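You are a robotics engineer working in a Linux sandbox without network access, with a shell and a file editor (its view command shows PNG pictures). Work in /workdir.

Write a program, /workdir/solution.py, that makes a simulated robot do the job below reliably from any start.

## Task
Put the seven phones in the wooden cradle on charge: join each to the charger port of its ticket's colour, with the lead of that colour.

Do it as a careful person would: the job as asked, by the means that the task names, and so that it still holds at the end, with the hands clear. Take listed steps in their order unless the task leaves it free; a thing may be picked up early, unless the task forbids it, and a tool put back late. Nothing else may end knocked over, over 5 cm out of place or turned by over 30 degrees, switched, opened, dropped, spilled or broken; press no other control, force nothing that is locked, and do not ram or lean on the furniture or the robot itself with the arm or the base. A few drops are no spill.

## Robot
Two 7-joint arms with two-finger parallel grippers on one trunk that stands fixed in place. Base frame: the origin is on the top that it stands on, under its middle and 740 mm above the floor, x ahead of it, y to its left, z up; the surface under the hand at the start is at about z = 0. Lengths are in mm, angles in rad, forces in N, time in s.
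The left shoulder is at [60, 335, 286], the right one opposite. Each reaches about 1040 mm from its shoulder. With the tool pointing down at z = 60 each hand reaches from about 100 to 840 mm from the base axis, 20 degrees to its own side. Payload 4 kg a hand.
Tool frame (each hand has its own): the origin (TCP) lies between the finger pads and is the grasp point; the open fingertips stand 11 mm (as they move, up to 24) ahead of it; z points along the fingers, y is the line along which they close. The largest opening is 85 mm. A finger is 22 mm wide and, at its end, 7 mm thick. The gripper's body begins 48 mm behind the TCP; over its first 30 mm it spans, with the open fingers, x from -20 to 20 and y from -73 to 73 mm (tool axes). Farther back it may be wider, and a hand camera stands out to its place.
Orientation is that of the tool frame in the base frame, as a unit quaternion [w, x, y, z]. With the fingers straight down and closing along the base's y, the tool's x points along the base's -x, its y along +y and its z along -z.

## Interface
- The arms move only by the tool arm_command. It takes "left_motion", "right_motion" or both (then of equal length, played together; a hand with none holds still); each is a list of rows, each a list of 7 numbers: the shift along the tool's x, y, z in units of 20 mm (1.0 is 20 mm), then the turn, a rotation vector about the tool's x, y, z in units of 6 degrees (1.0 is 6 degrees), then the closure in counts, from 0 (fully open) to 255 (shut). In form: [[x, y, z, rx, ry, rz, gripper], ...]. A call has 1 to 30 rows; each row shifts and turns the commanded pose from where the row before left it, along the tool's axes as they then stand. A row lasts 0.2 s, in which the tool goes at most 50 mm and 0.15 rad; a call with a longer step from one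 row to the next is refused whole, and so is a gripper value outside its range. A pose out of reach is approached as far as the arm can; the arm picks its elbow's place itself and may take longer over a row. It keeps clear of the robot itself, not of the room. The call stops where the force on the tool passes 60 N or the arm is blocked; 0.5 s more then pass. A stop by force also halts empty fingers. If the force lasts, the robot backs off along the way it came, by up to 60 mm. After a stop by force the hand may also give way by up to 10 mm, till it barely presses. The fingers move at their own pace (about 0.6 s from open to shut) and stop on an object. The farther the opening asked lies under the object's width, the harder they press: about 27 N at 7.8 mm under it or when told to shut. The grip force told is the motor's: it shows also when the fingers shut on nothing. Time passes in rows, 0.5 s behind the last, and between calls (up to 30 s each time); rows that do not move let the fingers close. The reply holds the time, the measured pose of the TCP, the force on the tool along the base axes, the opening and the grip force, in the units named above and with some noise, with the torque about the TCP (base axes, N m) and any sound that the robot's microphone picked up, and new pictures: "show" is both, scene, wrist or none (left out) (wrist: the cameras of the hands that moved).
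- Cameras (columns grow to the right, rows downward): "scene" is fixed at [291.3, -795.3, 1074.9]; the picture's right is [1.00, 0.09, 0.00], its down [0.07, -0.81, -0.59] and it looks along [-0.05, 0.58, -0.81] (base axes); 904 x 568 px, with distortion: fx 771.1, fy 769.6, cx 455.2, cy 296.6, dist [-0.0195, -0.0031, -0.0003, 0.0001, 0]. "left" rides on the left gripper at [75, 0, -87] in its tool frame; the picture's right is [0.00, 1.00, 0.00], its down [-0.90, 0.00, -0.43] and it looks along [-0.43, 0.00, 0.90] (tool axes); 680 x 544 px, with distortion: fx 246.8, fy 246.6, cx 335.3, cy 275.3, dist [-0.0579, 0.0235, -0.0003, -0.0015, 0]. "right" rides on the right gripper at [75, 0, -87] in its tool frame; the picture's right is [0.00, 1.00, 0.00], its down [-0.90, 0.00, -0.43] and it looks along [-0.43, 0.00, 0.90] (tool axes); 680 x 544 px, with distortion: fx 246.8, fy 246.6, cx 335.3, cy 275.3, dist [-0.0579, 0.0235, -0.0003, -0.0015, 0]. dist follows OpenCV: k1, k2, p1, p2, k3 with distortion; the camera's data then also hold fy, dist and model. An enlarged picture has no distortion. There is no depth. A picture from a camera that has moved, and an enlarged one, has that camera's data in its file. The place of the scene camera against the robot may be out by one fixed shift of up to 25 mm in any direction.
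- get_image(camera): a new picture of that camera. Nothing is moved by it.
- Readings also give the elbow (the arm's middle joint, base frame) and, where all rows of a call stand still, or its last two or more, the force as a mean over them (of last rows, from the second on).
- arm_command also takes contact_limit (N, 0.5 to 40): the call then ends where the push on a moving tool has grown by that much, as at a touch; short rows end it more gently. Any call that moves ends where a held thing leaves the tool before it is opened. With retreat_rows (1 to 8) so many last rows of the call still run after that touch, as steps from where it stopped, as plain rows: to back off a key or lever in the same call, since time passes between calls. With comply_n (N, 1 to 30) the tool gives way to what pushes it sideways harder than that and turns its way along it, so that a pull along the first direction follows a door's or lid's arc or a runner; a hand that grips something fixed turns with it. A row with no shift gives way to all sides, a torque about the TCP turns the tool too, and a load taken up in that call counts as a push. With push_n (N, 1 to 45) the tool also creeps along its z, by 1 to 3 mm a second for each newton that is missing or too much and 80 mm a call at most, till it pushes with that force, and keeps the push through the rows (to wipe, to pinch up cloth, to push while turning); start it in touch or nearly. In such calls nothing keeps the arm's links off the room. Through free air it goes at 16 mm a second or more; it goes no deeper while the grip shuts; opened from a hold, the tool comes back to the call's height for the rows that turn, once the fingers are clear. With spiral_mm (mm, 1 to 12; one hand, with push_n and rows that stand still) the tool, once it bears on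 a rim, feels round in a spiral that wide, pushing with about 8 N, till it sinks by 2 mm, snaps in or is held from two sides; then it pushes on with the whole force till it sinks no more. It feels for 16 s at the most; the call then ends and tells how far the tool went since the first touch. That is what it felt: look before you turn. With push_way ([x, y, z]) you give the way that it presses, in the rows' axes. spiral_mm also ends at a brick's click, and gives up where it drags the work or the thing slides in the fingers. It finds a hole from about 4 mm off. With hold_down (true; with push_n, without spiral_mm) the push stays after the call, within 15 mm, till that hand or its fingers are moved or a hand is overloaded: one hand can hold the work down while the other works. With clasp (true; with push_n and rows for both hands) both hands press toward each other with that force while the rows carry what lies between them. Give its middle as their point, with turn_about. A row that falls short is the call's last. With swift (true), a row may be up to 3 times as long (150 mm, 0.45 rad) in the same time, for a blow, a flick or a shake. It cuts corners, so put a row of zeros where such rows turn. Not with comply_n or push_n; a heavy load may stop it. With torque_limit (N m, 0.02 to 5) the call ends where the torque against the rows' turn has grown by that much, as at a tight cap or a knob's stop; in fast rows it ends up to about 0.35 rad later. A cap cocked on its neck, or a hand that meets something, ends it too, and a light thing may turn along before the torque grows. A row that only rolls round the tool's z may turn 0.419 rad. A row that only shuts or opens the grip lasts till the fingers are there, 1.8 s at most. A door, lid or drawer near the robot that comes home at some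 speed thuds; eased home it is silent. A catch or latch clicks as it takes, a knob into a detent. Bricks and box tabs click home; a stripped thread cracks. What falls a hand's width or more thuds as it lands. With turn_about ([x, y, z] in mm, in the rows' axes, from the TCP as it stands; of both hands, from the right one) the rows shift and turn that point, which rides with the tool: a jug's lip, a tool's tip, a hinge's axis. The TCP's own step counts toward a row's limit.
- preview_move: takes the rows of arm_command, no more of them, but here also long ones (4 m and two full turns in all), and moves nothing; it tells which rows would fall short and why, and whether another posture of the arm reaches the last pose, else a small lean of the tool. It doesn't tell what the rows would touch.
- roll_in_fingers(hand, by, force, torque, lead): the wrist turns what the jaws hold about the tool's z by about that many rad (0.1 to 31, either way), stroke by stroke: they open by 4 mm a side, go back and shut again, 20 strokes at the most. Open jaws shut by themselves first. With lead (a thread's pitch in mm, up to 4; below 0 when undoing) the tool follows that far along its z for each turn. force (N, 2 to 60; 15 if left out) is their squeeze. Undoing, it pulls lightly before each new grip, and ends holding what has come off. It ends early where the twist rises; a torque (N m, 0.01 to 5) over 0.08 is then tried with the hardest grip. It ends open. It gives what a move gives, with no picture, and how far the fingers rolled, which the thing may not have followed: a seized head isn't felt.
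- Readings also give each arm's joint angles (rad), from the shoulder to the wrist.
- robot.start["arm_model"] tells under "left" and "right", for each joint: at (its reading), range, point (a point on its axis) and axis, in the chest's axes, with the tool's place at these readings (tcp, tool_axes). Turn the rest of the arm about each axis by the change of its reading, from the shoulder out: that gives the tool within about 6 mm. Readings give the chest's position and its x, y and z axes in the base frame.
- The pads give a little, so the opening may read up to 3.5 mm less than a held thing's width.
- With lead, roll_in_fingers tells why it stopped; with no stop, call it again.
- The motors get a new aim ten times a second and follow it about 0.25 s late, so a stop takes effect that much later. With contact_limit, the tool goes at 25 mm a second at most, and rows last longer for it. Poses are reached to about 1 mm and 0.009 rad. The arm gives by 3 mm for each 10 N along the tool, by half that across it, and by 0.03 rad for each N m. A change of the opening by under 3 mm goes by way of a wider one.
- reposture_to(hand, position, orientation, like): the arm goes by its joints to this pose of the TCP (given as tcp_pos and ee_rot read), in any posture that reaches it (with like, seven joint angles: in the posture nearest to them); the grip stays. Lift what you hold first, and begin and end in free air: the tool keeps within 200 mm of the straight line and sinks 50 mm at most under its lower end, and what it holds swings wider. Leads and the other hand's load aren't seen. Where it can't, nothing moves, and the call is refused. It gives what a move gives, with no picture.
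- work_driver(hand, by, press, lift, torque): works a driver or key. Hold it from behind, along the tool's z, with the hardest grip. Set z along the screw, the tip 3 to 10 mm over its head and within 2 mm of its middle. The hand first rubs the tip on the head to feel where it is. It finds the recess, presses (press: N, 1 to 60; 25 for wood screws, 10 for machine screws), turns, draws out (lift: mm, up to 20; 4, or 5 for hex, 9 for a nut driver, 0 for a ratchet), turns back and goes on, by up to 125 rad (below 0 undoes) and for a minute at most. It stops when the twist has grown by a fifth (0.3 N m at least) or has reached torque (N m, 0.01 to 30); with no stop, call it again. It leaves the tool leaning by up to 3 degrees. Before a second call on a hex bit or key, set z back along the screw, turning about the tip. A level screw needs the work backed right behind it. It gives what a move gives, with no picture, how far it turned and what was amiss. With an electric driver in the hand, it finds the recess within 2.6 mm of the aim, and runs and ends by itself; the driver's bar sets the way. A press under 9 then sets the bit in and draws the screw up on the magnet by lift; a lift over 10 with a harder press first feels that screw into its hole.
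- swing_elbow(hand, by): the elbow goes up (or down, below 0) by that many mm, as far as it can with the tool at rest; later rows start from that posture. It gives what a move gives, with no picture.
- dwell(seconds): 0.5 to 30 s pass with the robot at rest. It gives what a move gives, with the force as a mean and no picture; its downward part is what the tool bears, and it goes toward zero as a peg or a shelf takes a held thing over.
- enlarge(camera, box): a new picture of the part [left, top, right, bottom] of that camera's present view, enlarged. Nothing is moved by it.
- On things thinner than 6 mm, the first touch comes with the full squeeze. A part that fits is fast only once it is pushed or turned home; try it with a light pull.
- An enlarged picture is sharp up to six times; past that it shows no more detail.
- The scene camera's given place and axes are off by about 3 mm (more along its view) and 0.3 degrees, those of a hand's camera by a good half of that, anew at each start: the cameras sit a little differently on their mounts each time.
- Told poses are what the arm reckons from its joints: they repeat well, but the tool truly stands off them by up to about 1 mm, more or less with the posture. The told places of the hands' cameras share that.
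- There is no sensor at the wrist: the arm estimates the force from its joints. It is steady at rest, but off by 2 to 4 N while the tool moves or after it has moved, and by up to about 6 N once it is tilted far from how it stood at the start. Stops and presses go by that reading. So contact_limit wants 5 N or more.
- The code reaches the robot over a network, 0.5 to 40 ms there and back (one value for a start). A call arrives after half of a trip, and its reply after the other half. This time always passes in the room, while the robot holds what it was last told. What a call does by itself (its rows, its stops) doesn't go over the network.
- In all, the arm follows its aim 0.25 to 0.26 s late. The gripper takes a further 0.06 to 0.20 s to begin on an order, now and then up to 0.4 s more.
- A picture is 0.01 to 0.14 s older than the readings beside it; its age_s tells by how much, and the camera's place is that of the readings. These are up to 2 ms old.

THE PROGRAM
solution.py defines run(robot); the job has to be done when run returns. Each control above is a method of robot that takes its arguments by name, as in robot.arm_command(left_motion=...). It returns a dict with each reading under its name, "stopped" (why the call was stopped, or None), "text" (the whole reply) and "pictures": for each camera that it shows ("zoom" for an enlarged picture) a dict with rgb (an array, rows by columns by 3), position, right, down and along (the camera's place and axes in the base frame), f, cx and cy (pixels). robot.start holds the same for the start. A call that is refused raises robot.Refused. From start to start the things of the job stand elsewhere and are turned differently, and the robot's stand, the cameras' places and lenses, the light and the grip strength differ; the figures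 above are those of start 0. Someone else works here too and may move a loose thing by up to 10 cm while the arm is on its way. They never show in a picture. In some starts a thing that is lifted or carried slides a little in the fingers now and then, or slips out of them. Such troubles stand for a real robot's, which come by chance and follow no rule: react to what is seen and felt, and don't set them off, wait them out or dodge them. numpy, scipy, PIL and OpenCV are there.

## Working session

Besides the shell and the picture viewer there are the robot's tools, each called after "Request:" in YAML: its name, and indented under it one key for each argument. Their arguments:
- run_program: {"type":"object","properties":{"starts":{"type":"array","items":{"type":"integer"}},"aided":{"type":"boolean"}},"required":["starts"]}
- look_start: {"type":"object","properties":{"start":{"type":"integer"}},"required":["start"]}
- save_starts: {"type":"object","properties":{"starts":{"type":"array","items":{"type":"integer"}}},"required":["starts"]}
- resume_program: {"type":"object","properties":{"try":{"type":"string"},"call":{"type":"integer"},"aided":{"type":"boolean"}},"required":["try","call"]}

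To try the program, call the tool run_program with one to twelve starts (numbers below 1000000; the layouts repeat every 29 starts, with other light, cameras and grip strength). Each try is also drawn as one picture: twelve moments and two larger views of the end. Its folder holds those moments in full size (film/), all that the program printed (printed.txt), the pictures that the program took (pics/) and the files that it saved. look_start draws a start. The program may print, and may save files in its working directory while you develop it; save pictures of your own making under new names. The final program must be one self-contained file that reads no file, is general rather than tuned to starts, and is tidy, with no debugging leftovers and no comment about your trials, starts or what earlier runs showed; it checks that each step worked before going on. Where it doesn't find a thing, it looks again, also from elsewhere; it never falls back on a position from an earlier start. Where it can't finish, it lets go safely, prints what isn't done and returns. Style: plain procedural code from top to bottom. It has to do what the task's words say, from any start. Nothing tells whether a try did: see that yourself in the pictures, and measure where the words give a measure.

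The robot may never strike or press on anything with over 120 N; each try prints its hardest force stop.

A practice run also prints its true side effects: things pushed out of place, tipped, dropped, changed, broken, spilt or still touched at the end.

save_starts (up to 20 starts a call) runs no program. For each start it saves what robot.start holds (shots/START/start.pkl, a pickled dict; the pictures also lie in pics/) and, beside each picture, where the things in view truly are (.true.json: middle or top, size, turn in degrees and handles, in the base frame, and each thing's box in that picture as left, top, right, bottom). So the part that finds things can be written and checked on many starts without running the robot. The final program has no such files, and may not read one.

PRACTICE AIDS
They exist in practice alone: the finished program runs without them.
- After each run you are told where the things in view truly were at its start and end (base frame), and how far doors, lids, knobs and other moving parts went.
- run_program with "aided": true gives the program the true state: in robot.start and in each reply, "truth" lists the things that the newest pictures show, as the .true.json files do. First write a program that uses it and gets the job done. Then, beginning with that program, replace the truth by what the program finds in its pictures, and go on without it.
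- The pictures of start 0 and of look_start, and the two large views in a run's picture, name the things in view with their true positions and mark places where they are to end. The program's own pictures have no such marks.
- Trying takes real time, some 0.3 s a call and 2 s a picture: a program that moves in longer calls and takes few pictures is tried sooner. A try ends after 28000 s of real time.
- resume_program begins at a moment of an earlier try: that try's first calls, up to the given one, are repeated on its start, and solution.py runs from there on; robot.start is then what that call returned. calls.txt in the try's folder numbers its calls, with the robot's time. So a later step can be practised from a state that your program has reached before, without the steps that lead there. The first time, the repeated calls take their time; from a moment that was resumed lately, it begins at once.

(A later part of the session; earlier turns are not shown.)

```bash
cd /workdir && cat src/50_plugs.py src/60_grasp.py
```

```text
# ---------------------------------------------------------------- finding plugs

def body_outline(size):
    """Outline of a plug's rounded body, without the stretch where the cable leaves it."""
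    inner = size / 2 - ROUNDING

    def outline(pic, centre, axes):
        eye, strokes = (pic["position"] - centre) @ axes, []
        for k, si, sj in itertools.product(range(3), (-1, 1), (-1, 1)):
            i, j = (k + 1) % 3, (k + 2) % 3
            if (si * eye[i] > inner[i]) != (sj * eye[j] > inner[j]):
                run, middle = np.eye(3)[k], np.zeros(3)
                middle[[i, j]] = si * inner[i], sj * inner[j]
                side = np.cross(run, middle - eye)
                side *= np.sign(side @ middle) / np.linalg.norm(side)
                middle += ROUNDING * side
                strokes.append((middle - (inner[k] - 0.5) * run, middle + (inner[k] - 0.5) * run, side))
                strokes += strokes[-1:] * (k == 1)
        points, normals = stroke_outline(strokes, 0.7)(pic, centre, axes)
        pixels = project(pic, centre + points @ axes.T)
        tail = project(pic, centre - (size[0] / 2 + np.arange(1, 12))[:, None] * axes[:, 0])
        free = np.linalg.norm(pixels[:, None] - tail, axis=2).min(1) > 3.1 * pixels_per_mm(pic, centre)
        return points[free], normals[free]
    return outline


def plug_pattern(kind):
    """Points of a plug's middle plane, with weights: above zero where its colour must show, below where not."""
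    half_length, half_width = BODY[kind][:2] / 2
    parts = [(np.linspace(2 - half_length, half_length - 2, 7), np.linspace(1.5 - half_width, half_width - 1.5, 5), 0.75),
             (-half_length - np.arange(2, 19, 2), [0], 0.25),
             (np.linspace(3 - half_length, half_length - 3, 5), [-half_width - 2.5, half_width + 2.5], -0.35),
             (-half_length - np.array([3.5, 6, 9]), [-6, 6], -0.3),
             (half_length + TIP[kind] + np.array([4, 7]), [-3, 0, 3], -0.1),
             (half_length + np.array([2.5, 5]), [0.5 - half_width - 1, half_width + 0.5], -0.1)]
    points = [list(itertools.product(xs, ys)) for xs, ys, _ in parts]
    weights = [np.full(len(p), part[2] / len(p)) for p, part in zip(points, parts)]
    return np.concatenate(points), np.concatenate(weights)


def plugs_in_mask(mask, points, colour):
    """Guesses at plugs in a level grid of points 1 mm apart, of which the mask tells those that have the colour."""
    thickness = cv2.distanceTransform(np.uint8(mask), cv2.DIST_L2, 5)
    count, blobs = cv2.connectedComponents(np.uint8(thickness > 4))
    yaws, image, guesses = np.radians(np.arange(-180, 180, 6)), mask.astype(np.float32), []
    turns = np.array([attitude(yaw)[:2, :2] for yaw in yaws])
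    for blob in range(1, count):
        middles = np.argwhere(blobs == blob)
        if len(middles) > 900:
            continue
        for kind in BODY:
            pattern, weights = plug_pattern(kind)
            places = middles[:, None, None] + pattern @ turns.transpose(0, 2, 1)
            scores = sample(image, places[..., ::-1]) @ weights
            for _ in range(2):
                m, t = np.unravel_index(np.argmax(scores), scores.shape)
                guesses.append(SimpleNamespace(colour=colour, kind=kind, centre=points[tuple(middles[m])],
                                               axes=attitude(yaws[t]), score=scores[m, t]))
                scores[np.linalg.norm(middles - middles[m], axis=1) < 9] = 0
    return guesses


def distinct(guesses, least):
    """The best guess at each place, best first."""
    kept = []
    for guess in sorted(guesses, key=lambda g: -g.score):
        apart = [np.any(np.abs((guess.centre - k.centre)[:2] @ k.axes[:2, :2]) > (20, 9)) for k in kept]
        if guess.score > least and all(apart):
            kept.append(guess)
    return kept


def fit_plug(pics, guess):
    """Fits both kinds of body near a guess and returns the plug that fits best."""
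    views = [(pic, colour_strength(pic, guess.colour)) for pic in pics]
    fits = []
    for kind, roll in itertools.product(BODY, (0, -1.2, 1.2)):
        centre, axes, share = fit_shape(views, body_outline(BODY[kind]), guess.centre, guess.axes @ attitude(roll=roll),
                                        [3, 3, 4, 0.3, 0.2, 0.15], [3, 2, 1.2, 0.8, 0.6])
        fits.append(SimpleNamespace(colour=guess.colour, kind=kind, centre=centre, axes=axes,
                                    score=share - 0.06 * abs(roll)))
    return max(fits, key=lambda fit: fit.score)


def patch(spot, reach, height):
    steps = np.arange(-reach, reach + 0.1)
    return grid(at_height(spot, height), X, Y, steps, steps)


def plugs_in_views(job, pics, colour, spot):
    """The loose plugs of a colour that close views of a spot show."""
    guesses = []
    for height in (4, 9, 14, 20, 26, 32, 38, 45):
        points = patch(spot, 70, height)
        mask = np.all([labels_at(pic, points) == number_of(colour) for pic in pics], 0)
        guesses += plugs_in_mask(mask & ~in_furniture(job, points), points, colour)
    plugs = distinct([fit_plug(pics, guess) for guess in distinct(guesses, 0.45)[:3]], 0.22)
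    taken = [job.ports[key].centre - 12 * X for key in job.seated] + [job.ports[colour, "wide"].centre + (12, 0, 17)]
    return [plug for plug in plugs if all(np.linalg.norm(plug.centre - place) > 14 for place in taken)]


def clutter_in_views(pics, spot):
    """Balls that fill the cables and plugs round a spot: their centres, radii and colour numbers."""
    heights = np.arange(0.5, 90, 1.5)
    steps = np.arange(-66, 66.1, 1.5)
    points = grid(at_height(spot, 0), X, Y, steps, steps)[:, :, None] + heights[:, None] * Z
    radii, numbers, crests = [], [], []
    for pic in pics:
        inside = sum(cv2.distanceTransform(np.uint8(pic["labels"] == n), cv2.DIST_L2, 5) for n in range(1, BENCH))
        pixels, scale = project(pic, points), pixels_per_mm(pic, spot)
        slope = cv2.dilate(inside, cv2.getStructuringElement(cv2.MORPH_ELLIPSE, (2 * int(1.8 * scale) + 1,) * 2)) - inside
        crests.append(sample(slope, pixels) < scale)
        radii.append(sample(inside, pixels) * ((points - pic["position"]) @ pic["along"]) / pic["f"])
        numbers.append(sample(pic["labels"], pixels, smooth=False))
    radius = np.min(radii, 0) * np.all(np.equal(numbers, numbers[0]), 0)
    chosen = (radius > 0.8) & (radius >= maximum_filter1d(radius, 11)) & ((np.sum(crests, 0) > 1) | (heights < 6))
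    # Small clusters in the air come of chance overlaps; a cable just above the bench gives way down to it.
    clusters, _ = label(maximum_filter(chosen, 3))
    chosen &= (np.bincount(clusters[chosen], minlength=clusters.max() + 1)[clusters] > 14) | (heights < 10)
    points[..., 2] = np.where(heights < 6, np.minimum(heights, radius), heights)
    return SimpleNamespace(points=points[chosen], radii=radius[chosen], numbers=numbers[0][chosen])


# ---------------------------------------------------------------- picking leads up and laying them down

def finger_room(job, position, axes, opening, points, radii):
    """The gap that the gripper, coming down to a pose, leaves to the given balls.

    It is far below 0 if the gripper meets the furniture or a plug that is already in its port.
    """
    def gaps(places):
        along, beside, height = ((np.reshape(places, (-1, 3)) - position) @ axes).T
        outside = np.stack([np.abs(along) - 11, np.abs(beside) - opening / 2 - 7, -FINGERTIP - height])
        return np.linalg.norm(np.maximum(outside, 0), axis=0) + np.minimum(outside.max(0), 0)

    shell = [(along, side * (opening / 2 + beside), height - FINGERTIP) for front, back, beside, height in GRIPPER
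             for along in (front, -back) for side in (-1, 0, 1)]
    plugged = [job.ports[key].centre - behind * X for key in job.seated for behind in (8, 20, 32)]
    if in_furniture(job, position + np.array(shell) @ axes.T, 1.0).any() or (gaps(plugged) < 8).any():
        return -50.0
    return (gaps(points) - radii).min(initial=2.5)


def grip_at(job, hand, plug, tip, heading, opening, width, obstacles):
    """A grip across a heading with the fingertips at tip; the tool is pitched if the arm needs that."""
    yaw = tool_yaw(job, hand, tip, heading)
    for pitch in (0, 0.1, -0.1, 0.2, -0.2, 0.3, -0.3):
        axes = tool_axes(yaw, pitch)
        position = tip - FINGERTIP * axes[:, 2] + 11 * abs(pitch) * Z
        if in_reach(hand, position, axes):
            break
    forward, slope = np.cos(heading - yaw) > 0, angles_of(plug.axes)[1]
    held = SimpleNamespace(colour=plug.colour, kind=plug.kind, width=width, ready=forward and abs(pitch - slope) < 0.25,
                           centre=(plug.centre - position) @ axes * (1, 0, 1),
                           axes=axes.T @ attitude(yaw if forward else yaw + np.pi, slope))
    room = finger_room(job, position, axes @ FINGERS_DOWN, opening, *obstacles) - 50 * (not in_reach(hand, position, axes))
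    return SimpleNamespace(position=position, axes=axes, opening=opening, held=held, room=room, score=room)


def grips_on_body(job, hand, plug, clutter):
    """Ways to grip a plug. After a grip that is ready, the plug can go straight into its port."""
    length, width, height = BODY[plug.kind]
    heading, pitch, roll = angles_of(plug.axes)
    on_edge = abs(roll) > 0.8
    flat = plug.centre[2] < height / 2 + 2.5 and abs(pitch) < 0.15 and not on_edge
    if flat:
        plug.centre, plug.axes, roll = at_height(plug.centre, height / 2), attitude(heading), 0
    turn = wrapped(heading - tool_yaw(job, hand, plug.centre, heading), np.pi)
    across = (width * abs(np.cos(roll)) + height * abs(np.sin(roll))) * np.cos(turn) + length * abs(np.sin(turn))
    local = np.abs((clutter.points - plug.centre) @ plug.axes)
    others = (clutter.numbers != number_of(plug.colour)) | (local[:, 1] > width / 2 + 1) | (local[:, 0] > 40)
    grips = []
    for back, rise, gap, aside in itertools.product((5, 2, 10, -6), (0, 3.6), (3.5, 1.8), (0, -1.5, 1.5)):
        if abs(aside) > gap - 1.5 or rise > height - 4:
            continue
        floor = rise + 0.8 + (0 if flat else max(plug.centre[2] - height / 2 - 1.5, 0))
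        tip = at_height(plug.centre + attitude(heading) @ (-back, aside, 0), floor)
        grip = grip_at(job, hand, plug, tip, heading, across + 2 * gap, height if on_edge else width,
                       (clutter.points[others], clutter.radii[others]))
        grip.held.ready &= back > 0 and not on_edge
        grip.score += 2 * grip.held.ready - 4 * on_edge - 0.1 * abs(back - 5) - 0.3 * rise + 0.2 * gap - 0.1 * abs(aside)
        grips.append(grip)
    return grips


def grips_on_cable(job, hand, plug, clutter):
    """Ways to pinch a straight stretch of the cable not far behind a plug."""
    own = clutter.numbers == number_of(plug.colour)
    ahead, left, up = ((clutter.points - plug.centre) @ plug.axes).T
    grips = []
    for middle in clutter.points[own & (ahead < -32) & (np.hypot(left, up) < -0.2 * ahead)][::4]:
        distances = np.linalg.norm(clutter.points - middle, axis=1)
        stretch = clutter.points[own & (distances < 10)]
        centre = stretch.mean(0)
        _, spread, directions = np.linalg.svd((stretch - centre)[:, :2] / len(stretch) ** 0.5, full_matrices=False)
        if len(stretch) < 10 or spread[0] < 4.5 or spread[1] > 1.1:
            continue
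        toward = directions[0] * np.sign(directions[0] @ plug.axes[:2, 0])
        others = ~own | (np.abs((clutter.points - centre)[:, :2] @ directions[1]) > 3)
        for gap in (3.5, 2.0):
            grip = grip_at(job, hand, plug, at_height(centre, max(centre[2] - 4.5, 0.3)), np.arctan2(*toward[::-1]),
                           CABLE + 2 * gap, CABLE, (clutter.points[others], clutter.radii[others]))
            grip.held.ready = False
            grip.score += 0.2 * gap - 1 - 0.01 * np.linalg.norm(centre - plug.centre)
            grips.append(grip)
    return grips


def plan_grip(job, hand, plugs, clutter):
    """The best grip at one of the plugs, by choice the wide one, and unlike the grips that have failed before."""
    grips = []
    for plug in plugs:
        if plug.score > 0.3 and (plug.colour, plug.kind) not in job.seated:
            grips += grips_on_body(job, hand, plug, clutter)
        grips += grips_on_cable(job, hand, plug, clutter)
    for grip in grips:
        grip.score += 2 * (grip.held.kind == "wide" and (grip.held.colour, "wide") not in job.seated)
        grip.score += 6 * (job.leads[grip.held.colour].twisted and grip.held.width == CABLE)
        grip.score -= sum(2 * np.exp(-np.linalg.norm(grip.position - place) / 10) for place in job.missed)
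    return max((grip for grip in grips if grip.room > -20), key=lambda grip: grip.score, default=None)


def take_grip(job, hand, grip):
    """Comes down to a grip and checks by the opening that the fingers hold what they were meant to.

    If they don't, they spread, which moves aside what was in their way.
    """
    if move(hand, (grip.position, grip.axes), step=5, contact_limit=8)["stopped"]:
        shift(hand, 1.5 * Z)
    short = hand.position[2] - grip.position[2]
    if short < 6:
        work_fingers(hand, 0)
    if short >= 6 or abs(hand.width - grip.held.width) > 1.5:
        job.missed.append(grip.position)
        work_fingers(hand, grip.opening + 16)
        raise Setback(f"the grip on the {grip.held.colour} lead missed")
    hand.held = grip.held
    hand.held.centre += (grip.position - hand.position) @ grip.axes * (1, 0, 1)
    hand.held.ready &= short < 2.5


def holds(hand):
    return hand.held is not None and abs(hand.width - hand.held.width) < 2


def check_hold(hand):
    if not holds(hand):
        raise Setback(f"the {hand.held.colour} lead has slipped out")


def lower_lead(job, hand, spot, heading):
    """Lifts the held lead till it hangs free, and lowers it over a spot till its other plug lies on the bench.

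    That plug leaves and meets the bench slowly, so that it does not swing, and it is not carried over the cradle.
    A pinched cable rolls in the fingers, so such a lead is laid over sideways; that also turns it right side up.
    """
    aside = (hand.held.width == CABLE) * (70 if hand.held.kind == "wide" else -85)
    yaw = hand.side * max(hand.side * wrist_angles(hand, hand.axes)[0], 0)
    touching = 255 - max(np.linalg.norm(hand.held.centre[:2]) - 5, 0)
    for height, step in ((touching - 30, 40), (touching + 40, 10), (HANG_HEIGHT, 40)):
        glide(hand, at_height(hand.position, height), tool_axes(yaw), step)
    axes = tool_axes(heading + np.pi * (hand.held.axes[0, 0] > 0))
    over = at_height(spot + attitude(heading) @ (30, -aside, 0), HANG_HEIGHT)
    if in_furniture(job, np.linspace(hand.position, over, 30) * (1, 1, 0), 20)[3:-3].any():
        glide(hand, on_bench(job, -50, 350, HANG_HEIGHT), tool_axes(np.pi / 2))
    for height, step in ((HANG_HEIGHT, 40), (touching + 25, 40), (touching - 20, 4)):
        glide(hand, at_height(over, height), axes, step)
    glide(hand, at_height(spot, CLEAR_HEIGHT), axes, 20)
    check_hold(hand)


def release(hand):
    work_fingers(hand, max(hand.width + 6, 16))
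    hand.held = None


def lift_hand(hand):
    move(hand, (at_height(hand.position, max(hand.position[2], CLEAR_HEIGHT)), hand.axes), step=24)


def put_down(hand):
    """Sets what the hand holds down right below it, and lifts the hand off."""
    position, axes = leaning(hand, at_height(hand.position, FINGERTIP + 2), tool_axes(wrist_angles(hand, hand.axes)[0]))
    move(hand, (at_height(position, min(hand.position[2], 72)), axes), step=24)
    move(hand, (position, axes), step=5, contact_limit=8)
    release(hand)
    lift_hand(hand)
```

```bash
cd /workdir && cat src/70_insert.py src/90_run.py
```

```text
# ---------------------------------------------------------------- plugging in

def look_at_held(hand):
    """Takes a picture of the held plug and what lies ahead of it, and measures anew how the plug sits."""
    held = hand.held
    pic = look_at(hand, hand.position + hand.axes @ (held.centre - 9 * X), 66)
    centre, axes = hand.position + hand.axes @ held.centre, hand.axes @ held.axes
    image = colour_strength(pic, held.colour)
    level = np.median(sample(image, project(pic, centre + plug_pattern(held.kind)[0][:35] @ axes[:, :2].T)))
    image = np.clip(image / max(float(level), 0.1), 0.5, 0.85)

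    def outline(*pose):
        points, normals = body_outline(BODY[held.kind] - 0.45 * Y)(*pose)
        behind_tip = points[:, 0] < BODY[held.kind][0] / 2 - ROUNDING - 0.2
        return points[behind_tip], normals[behind_tip]

    offset, _ = best_shift(pic, image, outline, centre, axes, steps_along(axes[:, 0], 8, 0.4), steps_along(axes[:, 1], 1.2, 0.4))
    centre, _, held.score = fit_shape([(pic, image)], outline, centre + offset, axes,
                                      [4, 1, 1e-4, 1e-4, 1e-4, 1e-4], [1.2, 0.8, 0.5])
    if held.score > 0.2:
        held.centre = (centre - hand.position) @ hand.axes
    return pic


def measure_port(pic, port, kind):
    outline = frame_outline(ROWS[kind].frame)
    offset, _ = best_shift(pic, pic["grey"], outline, port.centre, port.axes,
                           steps_along(port.axes[:, 0], 5, 0.25), steps_along(port.axes[:, 1], 4, 0.25), line=True)
    return fit_shape([(pic, pic["grey"])], outline, port.centre + offset, port.axes,
                     [3, 3, 0.02, 1e-4, 1e-4, 1e-4], [0.8, 0.6, 0.5], line=True)


def pose_before_port(held, mouth, port_axes, gap):
    """Tool pose that holds the plug's tip gap mm in front of a port's mouth."""
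    axes = port_axes @ held.axes.T
    centre = mouth - (gap + TIP[held.kind] + BODY[held.kind][0] / 2) * port_axes[:, 0]
    return centre - axes @ held.centre, axes


def way_past_cables(job, hand, port):
    """The sideways offset at which the hand passes up and down before a port, beside a cable that hangs over it."""
    for colour in COLOURS:
        phone, other = ((job.ports[colour, kind].centre - port.centre) @ port.axes for kind in ("narrow", "wide"))
        if (colour, "narrow") in job.seated and phone[2] > 20 and abs(phone[1]) < 35:
            sides = phone[1] + np.arange(-32, 33.0)
            points = grid(port.centre + phone[2] * Z, *port.axes.T[:2], np.arange(-30, -16), sides)
            seen = (labels_at(look_at(hand, points[0, 32], 150), points) == number_of(colour)).nonzero()[1]
            cable = np.median(sides[seen]) if len(seen) > 8 else phone[1]
            side = -np.sign(cable if abs(cable) > 10 else other[1] + 1)
            return side * max(side * (cable + phone[1]) / 2 + 29, 0) * port.axes[:, 1]
    return np.zeros(3)


def back_off(hand, port, aside):
    """Lets go of a seated plug and leaves it upward, by the way that passes the cables."""
    release(hand)
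    above = hand.position + 11 * Z
    move(hand, (above, hand.axes), (above + 1.2 * aside - 10 * port.axes[:, 0], hand.axes), step=12)
    lift_hand(hand)


def push_home(hand, port):
    """Pushes the held plug on from just before its port, feeling round if it meets the rim; tells if it snapped in."""
    ahead = port.axes[:, 0]
    push = dict(push_n=15, push_way=(ahead @ hand.axes).tolist())
    heard = shift(hand, (TIP[hand.held.kind] + 12.5) * ahead, step=2.5, contact_limit=16)["text"]
    check_hold(hand)
    if "snap" not in heard:
        heard = play(hand, still_rows(hand, 2), spiral_mm=4, **push)["text"]
    if "snap" in heard:
        play(hand, still_rows(hand, 5), **push)
    return "snap" in heard


def plug_in(job, hand):
    """Takes the held plug to its port and pushes it home; tells whether that worked."""
    held = hand.held
    port = job.ports[held.colour, held.kind]
    ahead = port.axes[:, 0]
    position, axes = pose_before_port(held, port.centre, port.axes, 8)
    lift_hand(hand)
    move(hand, (at_height(position, CLEAR_HEIGHT), axes), step=24, rest=1)
    aside = way_past_cables(job, hand, port)
    beside = position - 8 * ahead + aside
    move(hand, (at_height(beside, CLEAR_HEIGHT), axes), (beside, axes), (position, axes), step=24, rest=2)
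    for lift in (0.3, 2.5, -2):
        check_hold(hand)
        mouth, _, share = measure_port(look_at_held(hand), port, held.kind)
        if held.centre[0] > 0:
            break
        move(hand, pose_before_port(held, (mouth if share > 0.3 else port.centre) + lift * Z, port.axes, 6), step=10, rest=1)
        start = hand.position
        if push_home(hand, port):
            job.seated.add((held.colour, held.kind))
            back_off(hand, port, aside)
            return True
        move(hand, (hand.position - 14 * ahead, hand.axes), (start - 2 * ahead, axes), step=10, rest=1)
    move(hand, (beside, axes), (at_height(beside, CLEAR_HEIGHT), axes), step=24)
    return False


def unplug(job, colour, kind):
    """Pulls a plug out of its port and returns the hand that holds it."""
    port = job.ports[colour, kind]
    hand = hand_for(job, port.centre)
    length, width, height = BODY[kind]
    held = SimpleNamespace(colour=colour, kind=kind, ready=True, width=width,
                           centre=np.array([-5, 0, FINGERTIP - height / 2 - 0.8]), axes=FINGERS_DOWN)
    position, axes = pose_before_port(held, port.centre, port.axes, -TIP[kind])
    use_hand(job, hand)
    set_opening(hand, width + 8)
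    travel(hand, at_height(position, CLEAR_HEIGHT), axes, rest=1)
    aside, above = 1.2 * way_past_cables(job, hand, port), position + 12 * Z
    move(hand, (at_height(above + aside, CLEAR_HEIGHT), axes), (above + aside, axes), (above, axes), step=12)
    job.seated.discard((colour, kind))
    take_grip(job, hand, SimpleNamespace(position=position, axes=axes, opening=width + 8, held=held))
    shift(hand, -25 * port.axes[:, 0], step=5)
    shift(hand, aside, step=12)
    hand.heard_pop = False
    return hand


def seat_gap(pic, port, colour, kind):
    """How far a plug stands out of its port in a picture, how much askew it is, and how well it shows there."""
    outline, image = body_outline(BODY[kind]), colour_strength(pic, colour)
    home = port.centre - BODY[kind][0] / 2 * port.axes[:, 0]
    offset, _ = best_shift(pic, image, outline, home - 4 * port.axes[:, 0], port.axes,
                           steps_along(port.axes[:, 0], 6, 0.4), steps_along(port.axes[:, 1], 2.4, 0.4))
    centre, axes, share = fit_shape([(pic, image)], outline, home - 4 * port.axes[:, 0] + offset, port.axes,
                                    [3, 2, 0.01, 0.01, 0.01, 0.1], [1.2, 0.8, 0.6, 0.6])
    return (home - centre) @ port.axes[:, 0], abs(axes[:, 0] @ port.axes[:, 1]), share


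def looks_seated(job, colour, kind):
    """Whether a plug shows straight and all the way in its port, seen from one place or another."""
    port = job.ports[colour, kind]
    hand = hand_for(job, port.centre)
    use_hand(job, hand)
    set_opening(hand, 85)
    for side in (0, 35, -35):
        travel(hand, *leaning(hand, at_height(port.centre + (25, side, 0), CLEAR_HEIGHT + 10), tool_axes()), rest=1)
        gap, skew, share = seat_gap(look_at(hand, port.centre - 12 * X, 70), port, colour, kind)
        if share > 0.3 and gap < 2 and skew < 0.035:
            return True
    return False


# ---------------------------------------------------------------- the job

def side_of(job, colour, kind):
    return from_charger(job, job.ports[colour, kind].centre)[1]


def loose_ends(job, colour):
    return [kind for kind in BODY if (colour, kind) not in job.seated]


def landing_side(job, colour):
    """How far left of the charger's middle a lead's free plug is to lie: to the right of all that is plugged in."""
    port = side_of(job, colour, "wide")
    return max(min([port - 75] + [side_of(job, *key) - 100 for key in job.seated if key[0] != colour]), port - 125)


def lead_in_the_way(job, bench, colour):
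    """A loose lead that has to be put aside before this one is plugged in, or None."""
    loose = [other for other in COLOURS if len(loose_ends(job, other)) == 2 and job.leads[other].put_aside < 3]
    ahead, left, _ = np.moveaxis(from_charger(job, bench.points), -1, 0)
    ends = [side_of(job, colour, kind) for kind in BODY]
    needed = (ahead > -200) & (left > min(landing_side(job, colour), *ends) - 35) & (left < max(ends) + 35)
    blockers = [other for other in loose if other != colour and (bench.leads[other] & needed).sum() > 40]
    blockers.sort(key=lambda other: -left[bench.leads[other]].mean())
    return next((top for other in blockers + [colour] if (top := topmost(bench, other, loose)) != colour), None)


def guesses_on(bench, colour, kind="wide"):
    guesses = distinct(plugs_in_mask(bench.leads[colour], bench.points, colour), 0.5)
    return sorted(guesses, key=lambda guess: -guess.score - 0.15 * (guess.kind == kind))


def take_lead(job, colour, guesses, hand=None, goal=None):
    """Looks closely at the places where plugs of a lead are thought to lie, and takes the best grip there."""
    taker, best, looked = None, None, []
    for guess in guesses[:4]:
        if any(np.linalg.norm(guess.centre - spot) < 45 for spot in looked):
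            continue
        looked.append(guess.centre)
        looker = hand or hand_for(job, guess.centre, goal)
        use_hand(job, looker)
        pics = close_views(job, looker, guess.centre, angles_of(guess.axes)[0])
        grip = plan_grip(job, looker, plugs_in_views(job, pics, colour, guess.centre), clutter_in_views(pics, guess.centre))
        if grip and (best is None or grip.score > best.score):
            taker, best = looker, grip
        if best and best.room > 0 and best.held.kind == loose_ends(job, colour)[0]:
            break
    if best is None:
        raise Setback(f"no plug of the {colour} lead was found that can be gripped")
    if taker is not looker:
        use_hand(job, taker)
    set_opening(taker, best.opening)
    travel(taker, best.position + 48 * Z, best.axes)
    take_grip(job, taker, best)
    shift(taker, 12 * Z, step=6)
    job.leads[colour].twisted &= best.held.width != CABLE
    return taker


def lay_aside(job, hand, ahead):
    """Lays the held lead crosswise on the free bench to the left of the cradle."""
    way = 1 if hand.held.axes[0, 0] < 0 else -1
    end = 1 if hand.held.kind == "wide" else -1
    spread = SPREAD + 24 * (hand.held.width == CABLE)
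    spot = on_bench(job, min(ahead - way * end * spread / 2, ROOM[0] - 80), 405 + way * (75 - abs(hand.held.centre[0])))
    lower_lead(job, hand, spot, way * np.pi / 2 + 0.1 * end)
    put_down(hand)


def lay_out(job, hand, ahead):
    """Lays the held lead where its wide plug can be gripped well: aside if that suits, or else beside its port."""
    if hand.side > 0 and ahead is not None and hand.held.axes[0, 0] < 0:
        lay_aside(job, hand, ahead)
    else:
        side = landing_side(job, hand.held.colour) + 25 - SPREAD * (hand.held.kind == "narrow")
        lower_lead(job, hand, on_bench(job, -50 - abs(hand.held.centre[0]), side), 0)
        put_down(hand)


def plug_lies_near(hand, spot):
    """Whether the free plug of the held lead lies near a spot and points ahead."""
    points = patch(spot, 70, 3)
    mask = labels_at(look_at(hand, spot, 190), points) == number_of(hand.held.colour)
    return any(guess.score > 0.55 and np.linalg.norm(guess.centre - spot) < 55 and guess.axes[0, 0] > 0.3
               for guess in plugs_in_mask(mask, points, hand.held.colour))


def start_lead(job, bench, colour):
    """Takes a lead up; if it is held well by its wide plug, lays the rest down beside the port and plugs that in."""
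    lead, landing = job.leads[colour], landing_side(job, colour)
    lane = on_bench(job, -60, landing + SPREAD)
    hand = take_lead(job, colour, guesses_on(bench, colour), goal=lane)
    if hand.held.ready and hand.held.kind == "wide":
        lower_lead(job, hand, lane, 0)
        lead.twisted = lead.lowered < 4 and not plug_lies_near(hand, on_bench(job, -70, landing - 12, 3))
        lead.lowered += 1
        if not lead.twisted and plug_in(job, hand):
            return
    lay_out(job, hand, free_strip(job, bench, colour))


def finish_lead(job, colour, kind, search):
    """Plugs in the end of a lead that is still loose, or lays it where it can be gripped better."""
    landing = SimpleNamespace(centre=on_bench(job, -55, landing_side(job, colour), 3), axes=attitude(-0.4))
    guesses = guesses_on(map_bench(job), colour, kind) if search else [landing]
    hand = take_lead(job, colour, guesses, goal=job.ports[colour, kind].centre)
    if not (hand.held.ready and plug_in(job, hand)):
        spot = landing.centre - abs(hand.held.centre[0]) * landing.axes[:, 0]
        travel(hand, *leaning(hand, at_height(spot, CLEAR_HEIGHT), landing.axes @ hand.held.axes.T))
        put_down(hand)


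def work_on(job, colour):
    """Takes the next step with a lead."""
    lead, loose = job.leads[colour], loose_ends(job, colour)
    lead.steps += 1
    if len(loose) == 2:
        lead.tries, bench = 0, map_bench(job)
        blocker = lead_in_the_way(job, bench, colour)
        ahead = free_strip(job, bench, blocker) if blocker else None
        if ahead is None:
            start_lead(job, bench, colour)
        else:
            job.leads[blocker].put_aside += 1
            lay_aside(job, take_lead(job, blocker, guesses_on(bench, blocker), hand=job.hands[0]), ahead)
    elif lead.tries < 4:
        lead.tries += 1
        finish_lead(job, colour, loose[0], search=lead.tries > 1)
    else:
        ahead = free_strip(job, map_bench(job), colour)
        lay_out(job, unplug(job, colour, next(kind for kind in BODY if kind not in loose)), ahead)


def check_seat(job, colour, kind):
    """Tells whether a plug that was pushed home still is; if it seems not to be, plugs it in anew."""
    if looks_seated(job, colour, kind):
        return True
    job.leads[colour].tries = 1
    if not plug_in(job, unplug(job, colour, kind)):
        raise Setback(f"the {kind} plug of the {colour} lead does not go home")
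    return False


def check_seats(job):
    for hand in job.hands:
        hand.heard_pop = False
    return all([attempt(job, check_seat, *key) for key in sorted(job.seated, key=lambda key: -side_of(job, *key))])


def let_go(job):
    """After a setback: sets down what a hand still holds, and lifts the hands off."""
    for hand in job.hands:
        try:
            if holds(hand):
                put_down(hand)
            elif hand.grip == 255:
                release(hand)
            if hand.position[2] < CLEAR_HEIGHT - 5:
                lift_hand(hand)
        except job.setbacks as setback:
            print("Setback:", setback)


def attempt(job, step, *details):
    """Runs a step and returns its result; after a setback it lets go and returns None."""
    try:
        return step(job, *details)
    except job.setbacks as setback:
        print("Setback:", setback)
        let_go(job)
    return None


def survey(job):
    for hand in job.hands:
        take_home_posture(hand)
    for hand in job.hands:
        calibrate_camera(hand)
    job.ports = find_ports(job.hands)
    wide = [port for (_, kind), port in job.ports.items() if kind == "wide"]
    job.charger = SimpleNamespace(centre=np.mean([port.centre for port in wide], 0), axes=wide[0].axes)
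    job.hands[0].elbow_limit = on_bench(job, 0, ROOM[1] - 75)[1]


def run(robot):
    job = SimpleNamespace(hands=[new_hand(robot, name) for name in ("left", "right")], charger=None, seated=set(),
                          missed=[], setbacks=(Setback, robot.Refused),
                          leads={colour: SimpleNamespace(steps=0, tries=0, lowered=0, put_aside=0, twisted=False)
                                 for colour in COLOURS})
    for _ in range(3):
        if job.charger is None:
            attempt(job, survey)
    order = sorted(COLOURS, key=lambda colour: -side_of(job, colour, "wide")) if job.charger else []
    for _ in range(4):
        while waiting := [colour for colour in order if loose_ends(job, colour) and job.leads[colour].steps < STEPS]:
            attempt(job, work_on, waiting[0])
            if any(hand.heard_pop for hand in job.hands):
                check_seats(job)
        if check_seats(job):
            break
    attempt(job, rest_hands)
    for colour in COLOURS:
        for kind in loose_ends(job, colour):
            print(f"Not done: the {kind} plug of the {colour} lead is not in its port.")
```

```bash
cd /workdir && ls w runs && cat w/lib.py w/vl.py w/v.py w/lg.py w/end.py w/t_land.py w/ed.py
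```

```text
runs:
003_start0
004_start0
005_start0
006_start0
007_start0
008_start0
008_start11
008_start12
008_start20
008_start22
008_start7
010_start0
010_start36
010_start40
010_start44
010_start51
010_start67
011_start13
011_start3
012_start14
013_start1
013_start13
013_start3
013_start4
014_start3
015_start3
016_start0
016_start13
016_start3
016_start4
016_start5
016_start7
017_start4
018_start1
018_start3
018_start4
018_start5
019_start58
019_start59
019_start62
019_start63
019_start65
019_start71
019_start78
019_start96
020_start0
020_start1
020_start3
020_start4
020_start5
020_start7
021_start13
021_start3
022_start101
022_start102
022_start103
022_start104
022_start105
022_start106
022_start107
022_start108
023_start104
024_start104
025_start109
025_start110
025_start111
025_start112
025_start113
025_start114
025_start115
025_start116
025_start117
025_start118
025_start119
025_start120

w:
_res.py
arm.py
b1.py
base.py
build.sh
c_collect.py
c_eval.py
c_plot.py
c_res.pkl
colours.pkl
dev.py
e18.py
e20.py
e21.py
e23.py
e24.py
ed.py
end.py
ex.py
geo.py
lg.py
lib.py
mont.py
push.py
resume.py
sc.py
sheet0.jpg
sheet18.jpg
sheet27.jpg
sheet9.jpg
t.py
t1.py
t10.py
t10b.py
t11.py
t12.py
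t13.py
t2.py
t3.py
t4.py
t5.py
t6.py
t7.py
t8.py
t9.py
t_59.py
t_all.py
t_j.py
t_land.py
t_plan.py
t_seat.py
top0.jpg
top15.jpg
v.py
vl.py
x1.py
x2.py
x3.py
import glob,sys,pickle,json,os
sys.path.insert(0,'/workdir/w')
for _f in sorted(glob.glob('/workdir/src/*.py')): exec(compile(open(_f).read(),_f,'exec'))
from mont import mont
import geo
np.set_printoptions(precision=2,suppress=True,linewidth=170)
def loadall(run,name): return pickle.load(open(f'{run}/{name}.pkl','rb'))
PAL=np.array([[0,0,0],[0,0,255],[0,140,255],[0,255,255],[0,220,0],[255,60,0],[220,0,160],[255,255,255],[60,70,50]],np.uint8)
def labimg(p): return PAL[p['labels']]
_cal={}
def calpic(run,name,h):
    if (run,h) not in _cal:
        d=loadall(run,'fin_'+h); pic=d['pic']; st=d['state']; add_colours(pic,np.ones(3))
        err,share=fit_fingers(pic,np.array(st[h+'_tcp_pos']),geo.quat_R(st[h+'_ee_rot']),st[h+'_grip_width'])
        b=bench_colour(pic['rgb']); _cal[run,h]=err,BENCH_RGB/BENCH_RGB[1]*b[1]/b
    err,bal=_cal[run,h]
    d=loadall(run,name); p=d['pic']; p['position']=p['position']-geo.quat_R(d['state'][h+'_ee_rot'])@err; add_colours(p,bal)
    return p
def truth_plugs(start):
    out={}
    for f in glob.glob(f'/workdir/shots/{start%29}/pics/*.true.json'):
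        for t in json.load(open(f))['things']:
            if t['name'].endswith('plug'):
                c,k,_=t['name'].split(); out[c,k]=t
    return out
def draw_plug(im,pic,p,col=(255,0,255)):
    pts,n=body_outline(BODY[p.kind])(pic,p.centre,p.axes)
    for u,v in project(pic,p.centre+pts@p.axes.T): cv2.circle(im,(int(round(u*4)),int(round(v*4))),3,col,-1,cv2.LINE_AA,2)
def bgr(p): return p['rgb'][...,::-1].copy()
def records(run,name=None):
    out=[]
    with open(f'/workdir/runs/{run}/rec.pkl','rb') as f:
        while True:
            try: r=pickle.load(f)
            except Exception: break
            if name is None or r[0]==name: out.append(r)
    return out
_pm={}
def picfile(run,n):
    if run not in _pm:
        calls=[int(l.split()[0]) for l in open(f'/workdir/runs/{run}/calls.txt') if 'enlarge' in l or 'get_image' in l]
        fs=sorted([f for f in glob.glob(f'/workdir/runs/{run}/pics/*.png') if not os.path.basename(f).startswith('000_')],key=lambda f:int(os.path.basename(f).split('_')[0]))
        if len(calls)!=len(fs): print('picmap mismatch',len(calls),len(fs))
        _pm[run]=dict(zip(calls[len(calls)-len(fs):],fs))
    return _pm[run][n]
def full(run,p):
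    p=dict(p); p['rgb']=cv2.imread(picfile(run,p['n']))[...,::-1].copy()
    add_colours(p,p['balance']); return p
def dots(im,px,col=(255,0,255),r=1):
    for u,v in np.reshape(px,(-1,2)): cv2.circle(im,(int(round(u*4)),int(round(v*4))),4*r,col,-1,cv2.LINE_AA,2)
    return im
def tag(im,t):
    im=im[::-1,::-1].copy(); cv2.putText(im,str(t),(5,30),0,0.9,(0,255,255),2); return im[::-1,::-1].copy()
if os.path.exists('/workdir/w/m.png'): os.remove('/workdir/w/m.png')
def rawpic(run,n,bal=None):
    f=picfile(run,n); j=json.load(open(f[:-4]+'.json')); p={k:(np.array(v) if isinstance(v,list) else v) for k,v in j.items()}
    p['rgb']=cv2.imread(f)[...,::-1].copy(); b=bench_colour(p['rgb'])
    add_colours(p,BENCH_RGB/BENCH_RGB[1]*b[1]/b if bal is None else bal); return p
from lib import *
# usage: vl.py cols run:call,...  picture and its labels side by side
cols=int(sys.argv[1]); L=[]
for a in sys.argv[2:]:
    run,ns=a.split(':'); run=run.replace('s','_start'); R=records(run,'pic')
    for n in map(int,ns.split(',')):
        p=full(run,[r for r in R if r[1]<=n][-1][4]); L+=[tag(bgr(p),f'{run[9:]} {p["n"]}'),labimg(p)]
        print(run,p['n'],'balance',p['balance'],'bench',bench_colour(p['rgb']))
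mont(L,'/workdir/w/m.png',cols,w=1800//cols)
from lib import *
# usage: v.py cols run:call ...  shows the latest picture at or before that call, with seen plugs and the planned grip
def show(run,n):
    R=records(run); pics=[r for r in R if r[0]=='pic' and r[1]<=n]
    calls=[int(l.split()[0]) for l in open(f'/workdir/runs/{run}/calls.txt') if 'enlarge' in l or 'get_image' in l]
    k=max(c for c in calls if c<=n); im=cv2.imread(picfile(run,k))
    if not pics or pics[-1][1]!=k: return tag(im[::-1,::-1].copy(),f'{run[4:]} {k}')
    p=pics[-1][4]
    for name,n0,n1,a,r in R:
        if n1==k and name=='plugs_in_views':
            for q in r: draw_plug(im,p,q)
        if n1==k and name=='plan_grip' and r is not None:
            for s in (-1,1):
                c=[r.position+r.axes@(u,s*(r.opening/2+v),FINGERTIP) for u,v in ((-11,0),(11,0),(11,7),(-11,7))]
                cv2.polylines(im,[project(p,np.array(c)).round().astype(np.int32)],True,(0,0,0),2,cv2.LINE_AA)
    return tag(im,f'{run[4:]} {k}')
if __name__=='__main__':
    cols=int(sys.argv[1]); L=[]
    for a in sys.argv[2:]:
        run,ns=a.split(':'); run=os.path.basename(glob.glob('/workdir/runs/'+run.replace('s','_start'))[0])
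        L+=[show(run,int(n)) for n in ns.split(',')]
    mont(L,'/workdir/w/m.png',cols,w=min(1800//cols,680),gamma=0.85)
import sys,re,glob
# usage: lg.py run [-s summary | from to]   run may be a prefix such as 016
def c(l):
    l=re.sub(r' +',' ',l); l=re.sub(r' t\d+ ',' ',l,count=1); l=l.replace('score=','s').replace('A(3, 3), ','').replace('plugs_in_views','seen').replace('look_at_held','held').replace('measure_port','port').replace('[ ','[').replace(' ]',']')
    l=re.sub(r'(\d+\.\d)\d+(?=[ \]])',r'\1',l); l=re.sub(r'stopped in row \d+ \(\w+ hand\): ','STOP ',l); l=l.replace('position=','').replace('opening=','o').replace('width=','w').replace('ready=','r')
    return l[:230]
run=sys.argv[1]
if len(sys.argv)==2:
    for d in sorted(glob.glob(f'/workdir/runs/{run}*')):
        out=[]
        for l in open(d+'/log.txt'):
            n=l.split()[0]; m=re.search(r'>(lay_aside|start_lead|finish_lead|lay_out|unplug|pinch\w*|reseat) *(\w*) *(\w*)',l)
            if m: out.append(n[1:]+':'+{'lay_aside':'P','start_lead':'S','finish_lead':'F','lay_out':'LAY','unplug':'UNPLUG'}.get(m[1],m[1])+m[2][:2])
            elif 'PRINT' in l: out.append('!'+n[1:]+' '+l.split('PRINT')[1].strip().replace('Setback: ','').replace('the ','')[:70]+'!')
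            elif 'lead_in_the_way' in l and 'None' not in l: out.append('['+l.split()[-1][:2]+']')
            elif 'plug_lies_near  = False' in l: out.append('TWIST')
            elif 'picked w' in l and float(l.split()[-1])<10: out.append('pinch')
            elif 'spiral' in l or 'felt' in l: out.append('spiral')
            elif 'plug_in  = False' in l: out.append('NOFIT')
            elif re.search('pop|thud|leant|blocked|left the|slip',l): out.append('{'+n[1:]+' '+re.search('pop|thud|leant|blocked|left the|slip',l)[0]+'}')
            elif 'END' in l: out.append(l.strip())
        print(d.split('_')[-1],' '.join(out)); print()
else:
    a,b=int(sys.argv[2]),int(sys.argv[3])
    for l in open(f'/workdir/runs/{run}/log.txt'):
        if a<=int(l.split()[0][1:])<=b and not re.search(r' scene|>plug_in|= None$|map_bench',l.rstrip()): print(c(l.rstrip()))
from lib import *
# usage: end.py RUN [starts]  : the last seat picture of each plug, one row of 14 per start (two lines)
runs=sorted(os.path.basename(r) for r in glob.glob(f'/workdir/runs/{sys.argv[1]}_start*') if len(sys.argv)<3 or r.split('start')[1] in sys.argv[2:])
rows=[]
for run in runs:
    last={}
    for name,n0,n1,a,r in records(run,'seat_gap'): last[a[2],a[3]]=(n1,r)
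    if len(last)<14: print(run,'only',len(last)); continue
    print(run,'gaps',' '.join('%.1f'%last[c,k][1][0] for k in BODY for c in COLOURS),'min share %.2f'%min(v[1][-1] for v in last.values()),'max skew %.1f'%max(np.degrees(v[1][1]) for v in last.values()))
    row=[]
    for k in BODY:
        for c in COLOURS:
            im=cv2.imread(picfile(run,last[c,k][0]))[::-1,::-1]; h,w=im.shape[:2]
            im=cv2.resize(im[:,w//4:3*w//4],(126,200),interpolation=cv2.INTER_AREA); im=(255*(im/255.)**0.7).astype(np.uint8)
            row.append(im)
    row=np.hstack(row); cv2.putText(row,run[9:],(2,16),0,0.6,(0,255,255),2); rows.append(row)
cv2.imwrite('/workdir/w/m.png',np.vstack(rows))
from lib import *
L=[]
for run in sorted(os.path.basename(r) for r in glob.glob(f'/workdir/runs/{sys.argv[1]}_start*')):
    for name,n0,n1,a,r in records(run,'plug_lies_near'):
        im=cv2.imread(picfile(run,n1))[::-1,::-1].copy(); im=cv2.resize(im,(200,160),interpolation=cv2.INTER_AREA)
        cv2.putText(im,f'{run[9:]} {n1} {a[0].name[0]} {"" if r else "NO"}',(2,155),0,0.5,(0,255,255),1); L.append(im)
while len(L)%9: L.append(np.zeros_like(L[0]))
cv2.imwrite('/workdir/w/m.png',np.vstack([np.hstack(L[i:i+9]) for i in range(0,len(L),9)]))
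def sub(f,*pairs):
    f='/workdir/'+f; s=open(f).read()
    for a,b in zip(pairs[::2],pairs[1::2]):
        assert a in s,(f,a)
        s=s.replace(a,b)
    open(f,'w').write(s)
def between(f,a,b,new):
    f='/workdir/'+f; s=open(f).read(); i=s.index(a); j=s.index(b,i+1) if b else len(s)
    open(f,'w').write(s[:i]+new+s[j:])
```

```bash
cd /workdir && python3 w/lg.py 025 && python3 w/vl.py 4 025s110:8,10,135,153,491
```

```text
start109 [re] 35:Ple [bl] 63:Ple 81:Sye 109:Fye [pu] 145:Ple 162:Sbl 191:Fbl 217:Swh 246:Fwh [gr] 283:Ple 301:Sre 331:Fre 359:Spu TWIST 378:LAYle 378:Ple 396:Spu pinch 406:LAYle 406:Ple 423:Spu 452:Fpu 480:Sor 512:For 539:Sgr TWIST 558:LAYle 558:Ple 576:Sgr pinch 586:LAYle 586:Ple 603:Sgr 634:Fgr #688 t1223  END real 1261.32 cpu 57.11

start110 !22 charger's labels or phones' tickets were not found! [re] 61:Ple [bl] 89:Ple [pu] 118:Ple 135:Sye TWIST 153:LAYle 153:Ple 170:Sye pinch 181:LAYle 181:Ple 198:Sye TWIST 216:LAYle 216:Ple 233:Sye pinch 243:LAYle 243:Ple 260:Sye TWIST 278:LAYle 278:Ple 295:Sye !305 grip on yellow lead missed! 312:Sye !322 grip on yellow lead missed! 329:Sye !339 grip on yellow lead missed! 346:Sye pinch 372:LAYle 372:Ple 389:Sye TWIST 407:LAYle 407:Ple 424:Sye pinch 441:LAYle 441:Ple 458:Sye 485:Fye !491 no plug of yellow lead was found that can be gripped! #491 t924  END real 910.54 cpu 49.75

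start111 [re] 35:Ple [bl] 64:Ple 82:Sye 111:Fye [pu] 149:Ple 166:Sbl 195:Fbl [gr] 231:Ple 249:Swh 278:Fwh 305:Sre 336:Fre 362:Spu 391:Fpu 419:Sor 448:For 475:Sgr 505:Fgr #557 t955  END real 974.06 cpu 47.67

start112 [bl] 35:Ple [pu] 64:Ple [re] 92:Ple 109:Sye pinch 120:LAYle 140:Sye pinch 150:LAYle 150:Ple 167:Sye !184 grip on yellow lead missed! 191:Sye pinch 207:LAYle 207:Ple 224:Sye 253:Fye 279:Sbl 308:Fbl 334:Swh 363:Fwh [gr] 399:Ple 416:Sre 446:Fre 472:Spu 501:Fpu 529:Sor 558:For 585:Sgr 615:Fgr #667 t1121  END real 1102.86 cpu 60.10

start113 [bl] 35:Ple [re] 63:Ple 80:Sye 116:Fye [pu] 154:Ple 171:Sbl 200:Fbl 226:Swh 256:Fwh [gr] 293:Ple 310:Sre 340:Fre 366:Spu 395:Fpu 424:Sor 456:For 483:Sgr 512:Fgr #565 t969  END real 989.83 cpu 48.01

start114 [re] 35:Ple [bl] 62:Ple 80:Sye 109:Fye [pu] 147:Ple 164:Sbl 193:Fbl 219:Swh 248:Fwh [gr] 285:Ple 303:Sre 333:Fre 359:Spu 388:Fpu 416:Sor 445:For 472:Sgr 502:Fgr #554 t921  END real 947.30 cpu 47.51

start115 [bl] 35:Ple [re] 63:Ple 81:Sye 110:Fye [pu] 148:Ple 166:Sbl 195:Fbl 221:Swh 249:Fwh [gr] 286:Ple 303:Sre pinch 313:LAYle 313:Ple 330:Sre 360:Fre 386:Spu 415:Fpu 443:Sor 472:For 499:Sgr 528:Fgr #580 t978  END real 981.27 cpu 49.93

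start116 [re] 35:Ple [pu] 63:Ple [bl] 91:Ple 108:Sye 136:Fye 164:Sbl 193:Fbl 219:Swh 248:Fwh [gr] 285:Ple 303:Sre 333:Fre 361:Spu 390:Fpu 418:Sor 429:LAYri 447:Sor 476:For 503:Sgr 533:Fgr #585 t969  END real 983.19 cpu 50.63

start117 [re] 35:Ple [bl] pinch 63:Ple [pu] 91:Ple 109:Sye 138:Fye 164:Sbl 194:Fbl 220:Swh 250:Fwh [gr] 287:Ple 305:Sre 335:Fre 361:Spu 391:Fpu 419:Sor 430:LAYri 448:Sor 477:For 504:Sgr 534:Fgr #586 t976  END real 969.22 cpu 49.68

start118 [re] 35:Ple [bl] 64:Ple 81:Sye 110:Fye [pu] 148:Ple 165:Sbl 195:Fbl 221:Swh 250:Fwh [gr] 287:Ple 305:Sre 335:Fre 361:Spu 391:Fpu 419:Sor 430:LAYri 448:Sor TWIST 467:LAYri 485:Sor pinch 496:LAYri 514:Sor TWIST 539:LAYri 557:Sor pinch 569:LAYri 587:Sor 616:For 643:Sgr 673:Fgr #725 t1257  END real 1264.22 cpu 60.47

start119 [re] 35:Ple [bl] 62:Ple 79:Sye 108:Fye [pu] 144:Ple 161:Sbl 191:Fbl 217:Swh NOFIT 245:LAYle 245:Ple 263:Swh 293:Fwh [gr] 329:Ple 347:Sre 377:Fre 403:Spu 433:Fpu 461:Sor 490:For 517:Sgr 547:Fgr #599 t1013  END real 1022.14 cpu 50.84

start120 [bl] 35:Ple [re] 63:Ple 80:Sye 108:Fye [pu] 145:Ple 162:Sbl 191:Fbl 217:Swh 247:Fwh [gr] 284:Ple 302:Sre 332:Fre 360:Spu 389:Fpu 417:Sor 446:For 473:Sgr 503:Fgr #555 t921  END real 945.13 cpu 48.30

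025_start110 8 balance [0.94 1.   0.95] bench [0.38 0.56 0.47]
025_start110 10 balance [0.94 1.   0.95] bench [0.47 0.68 0.59]
025_start110 135 balance [0.95 1.   0.95] bench [0.55 0.78 0.69]
025_start110 153 balance [0.95 1.   0.95] bench [0.5  0.71 0.62]
025_start110 491 balance [0.95 1.   0.95] bench [0.5  0.71 0.62]
```

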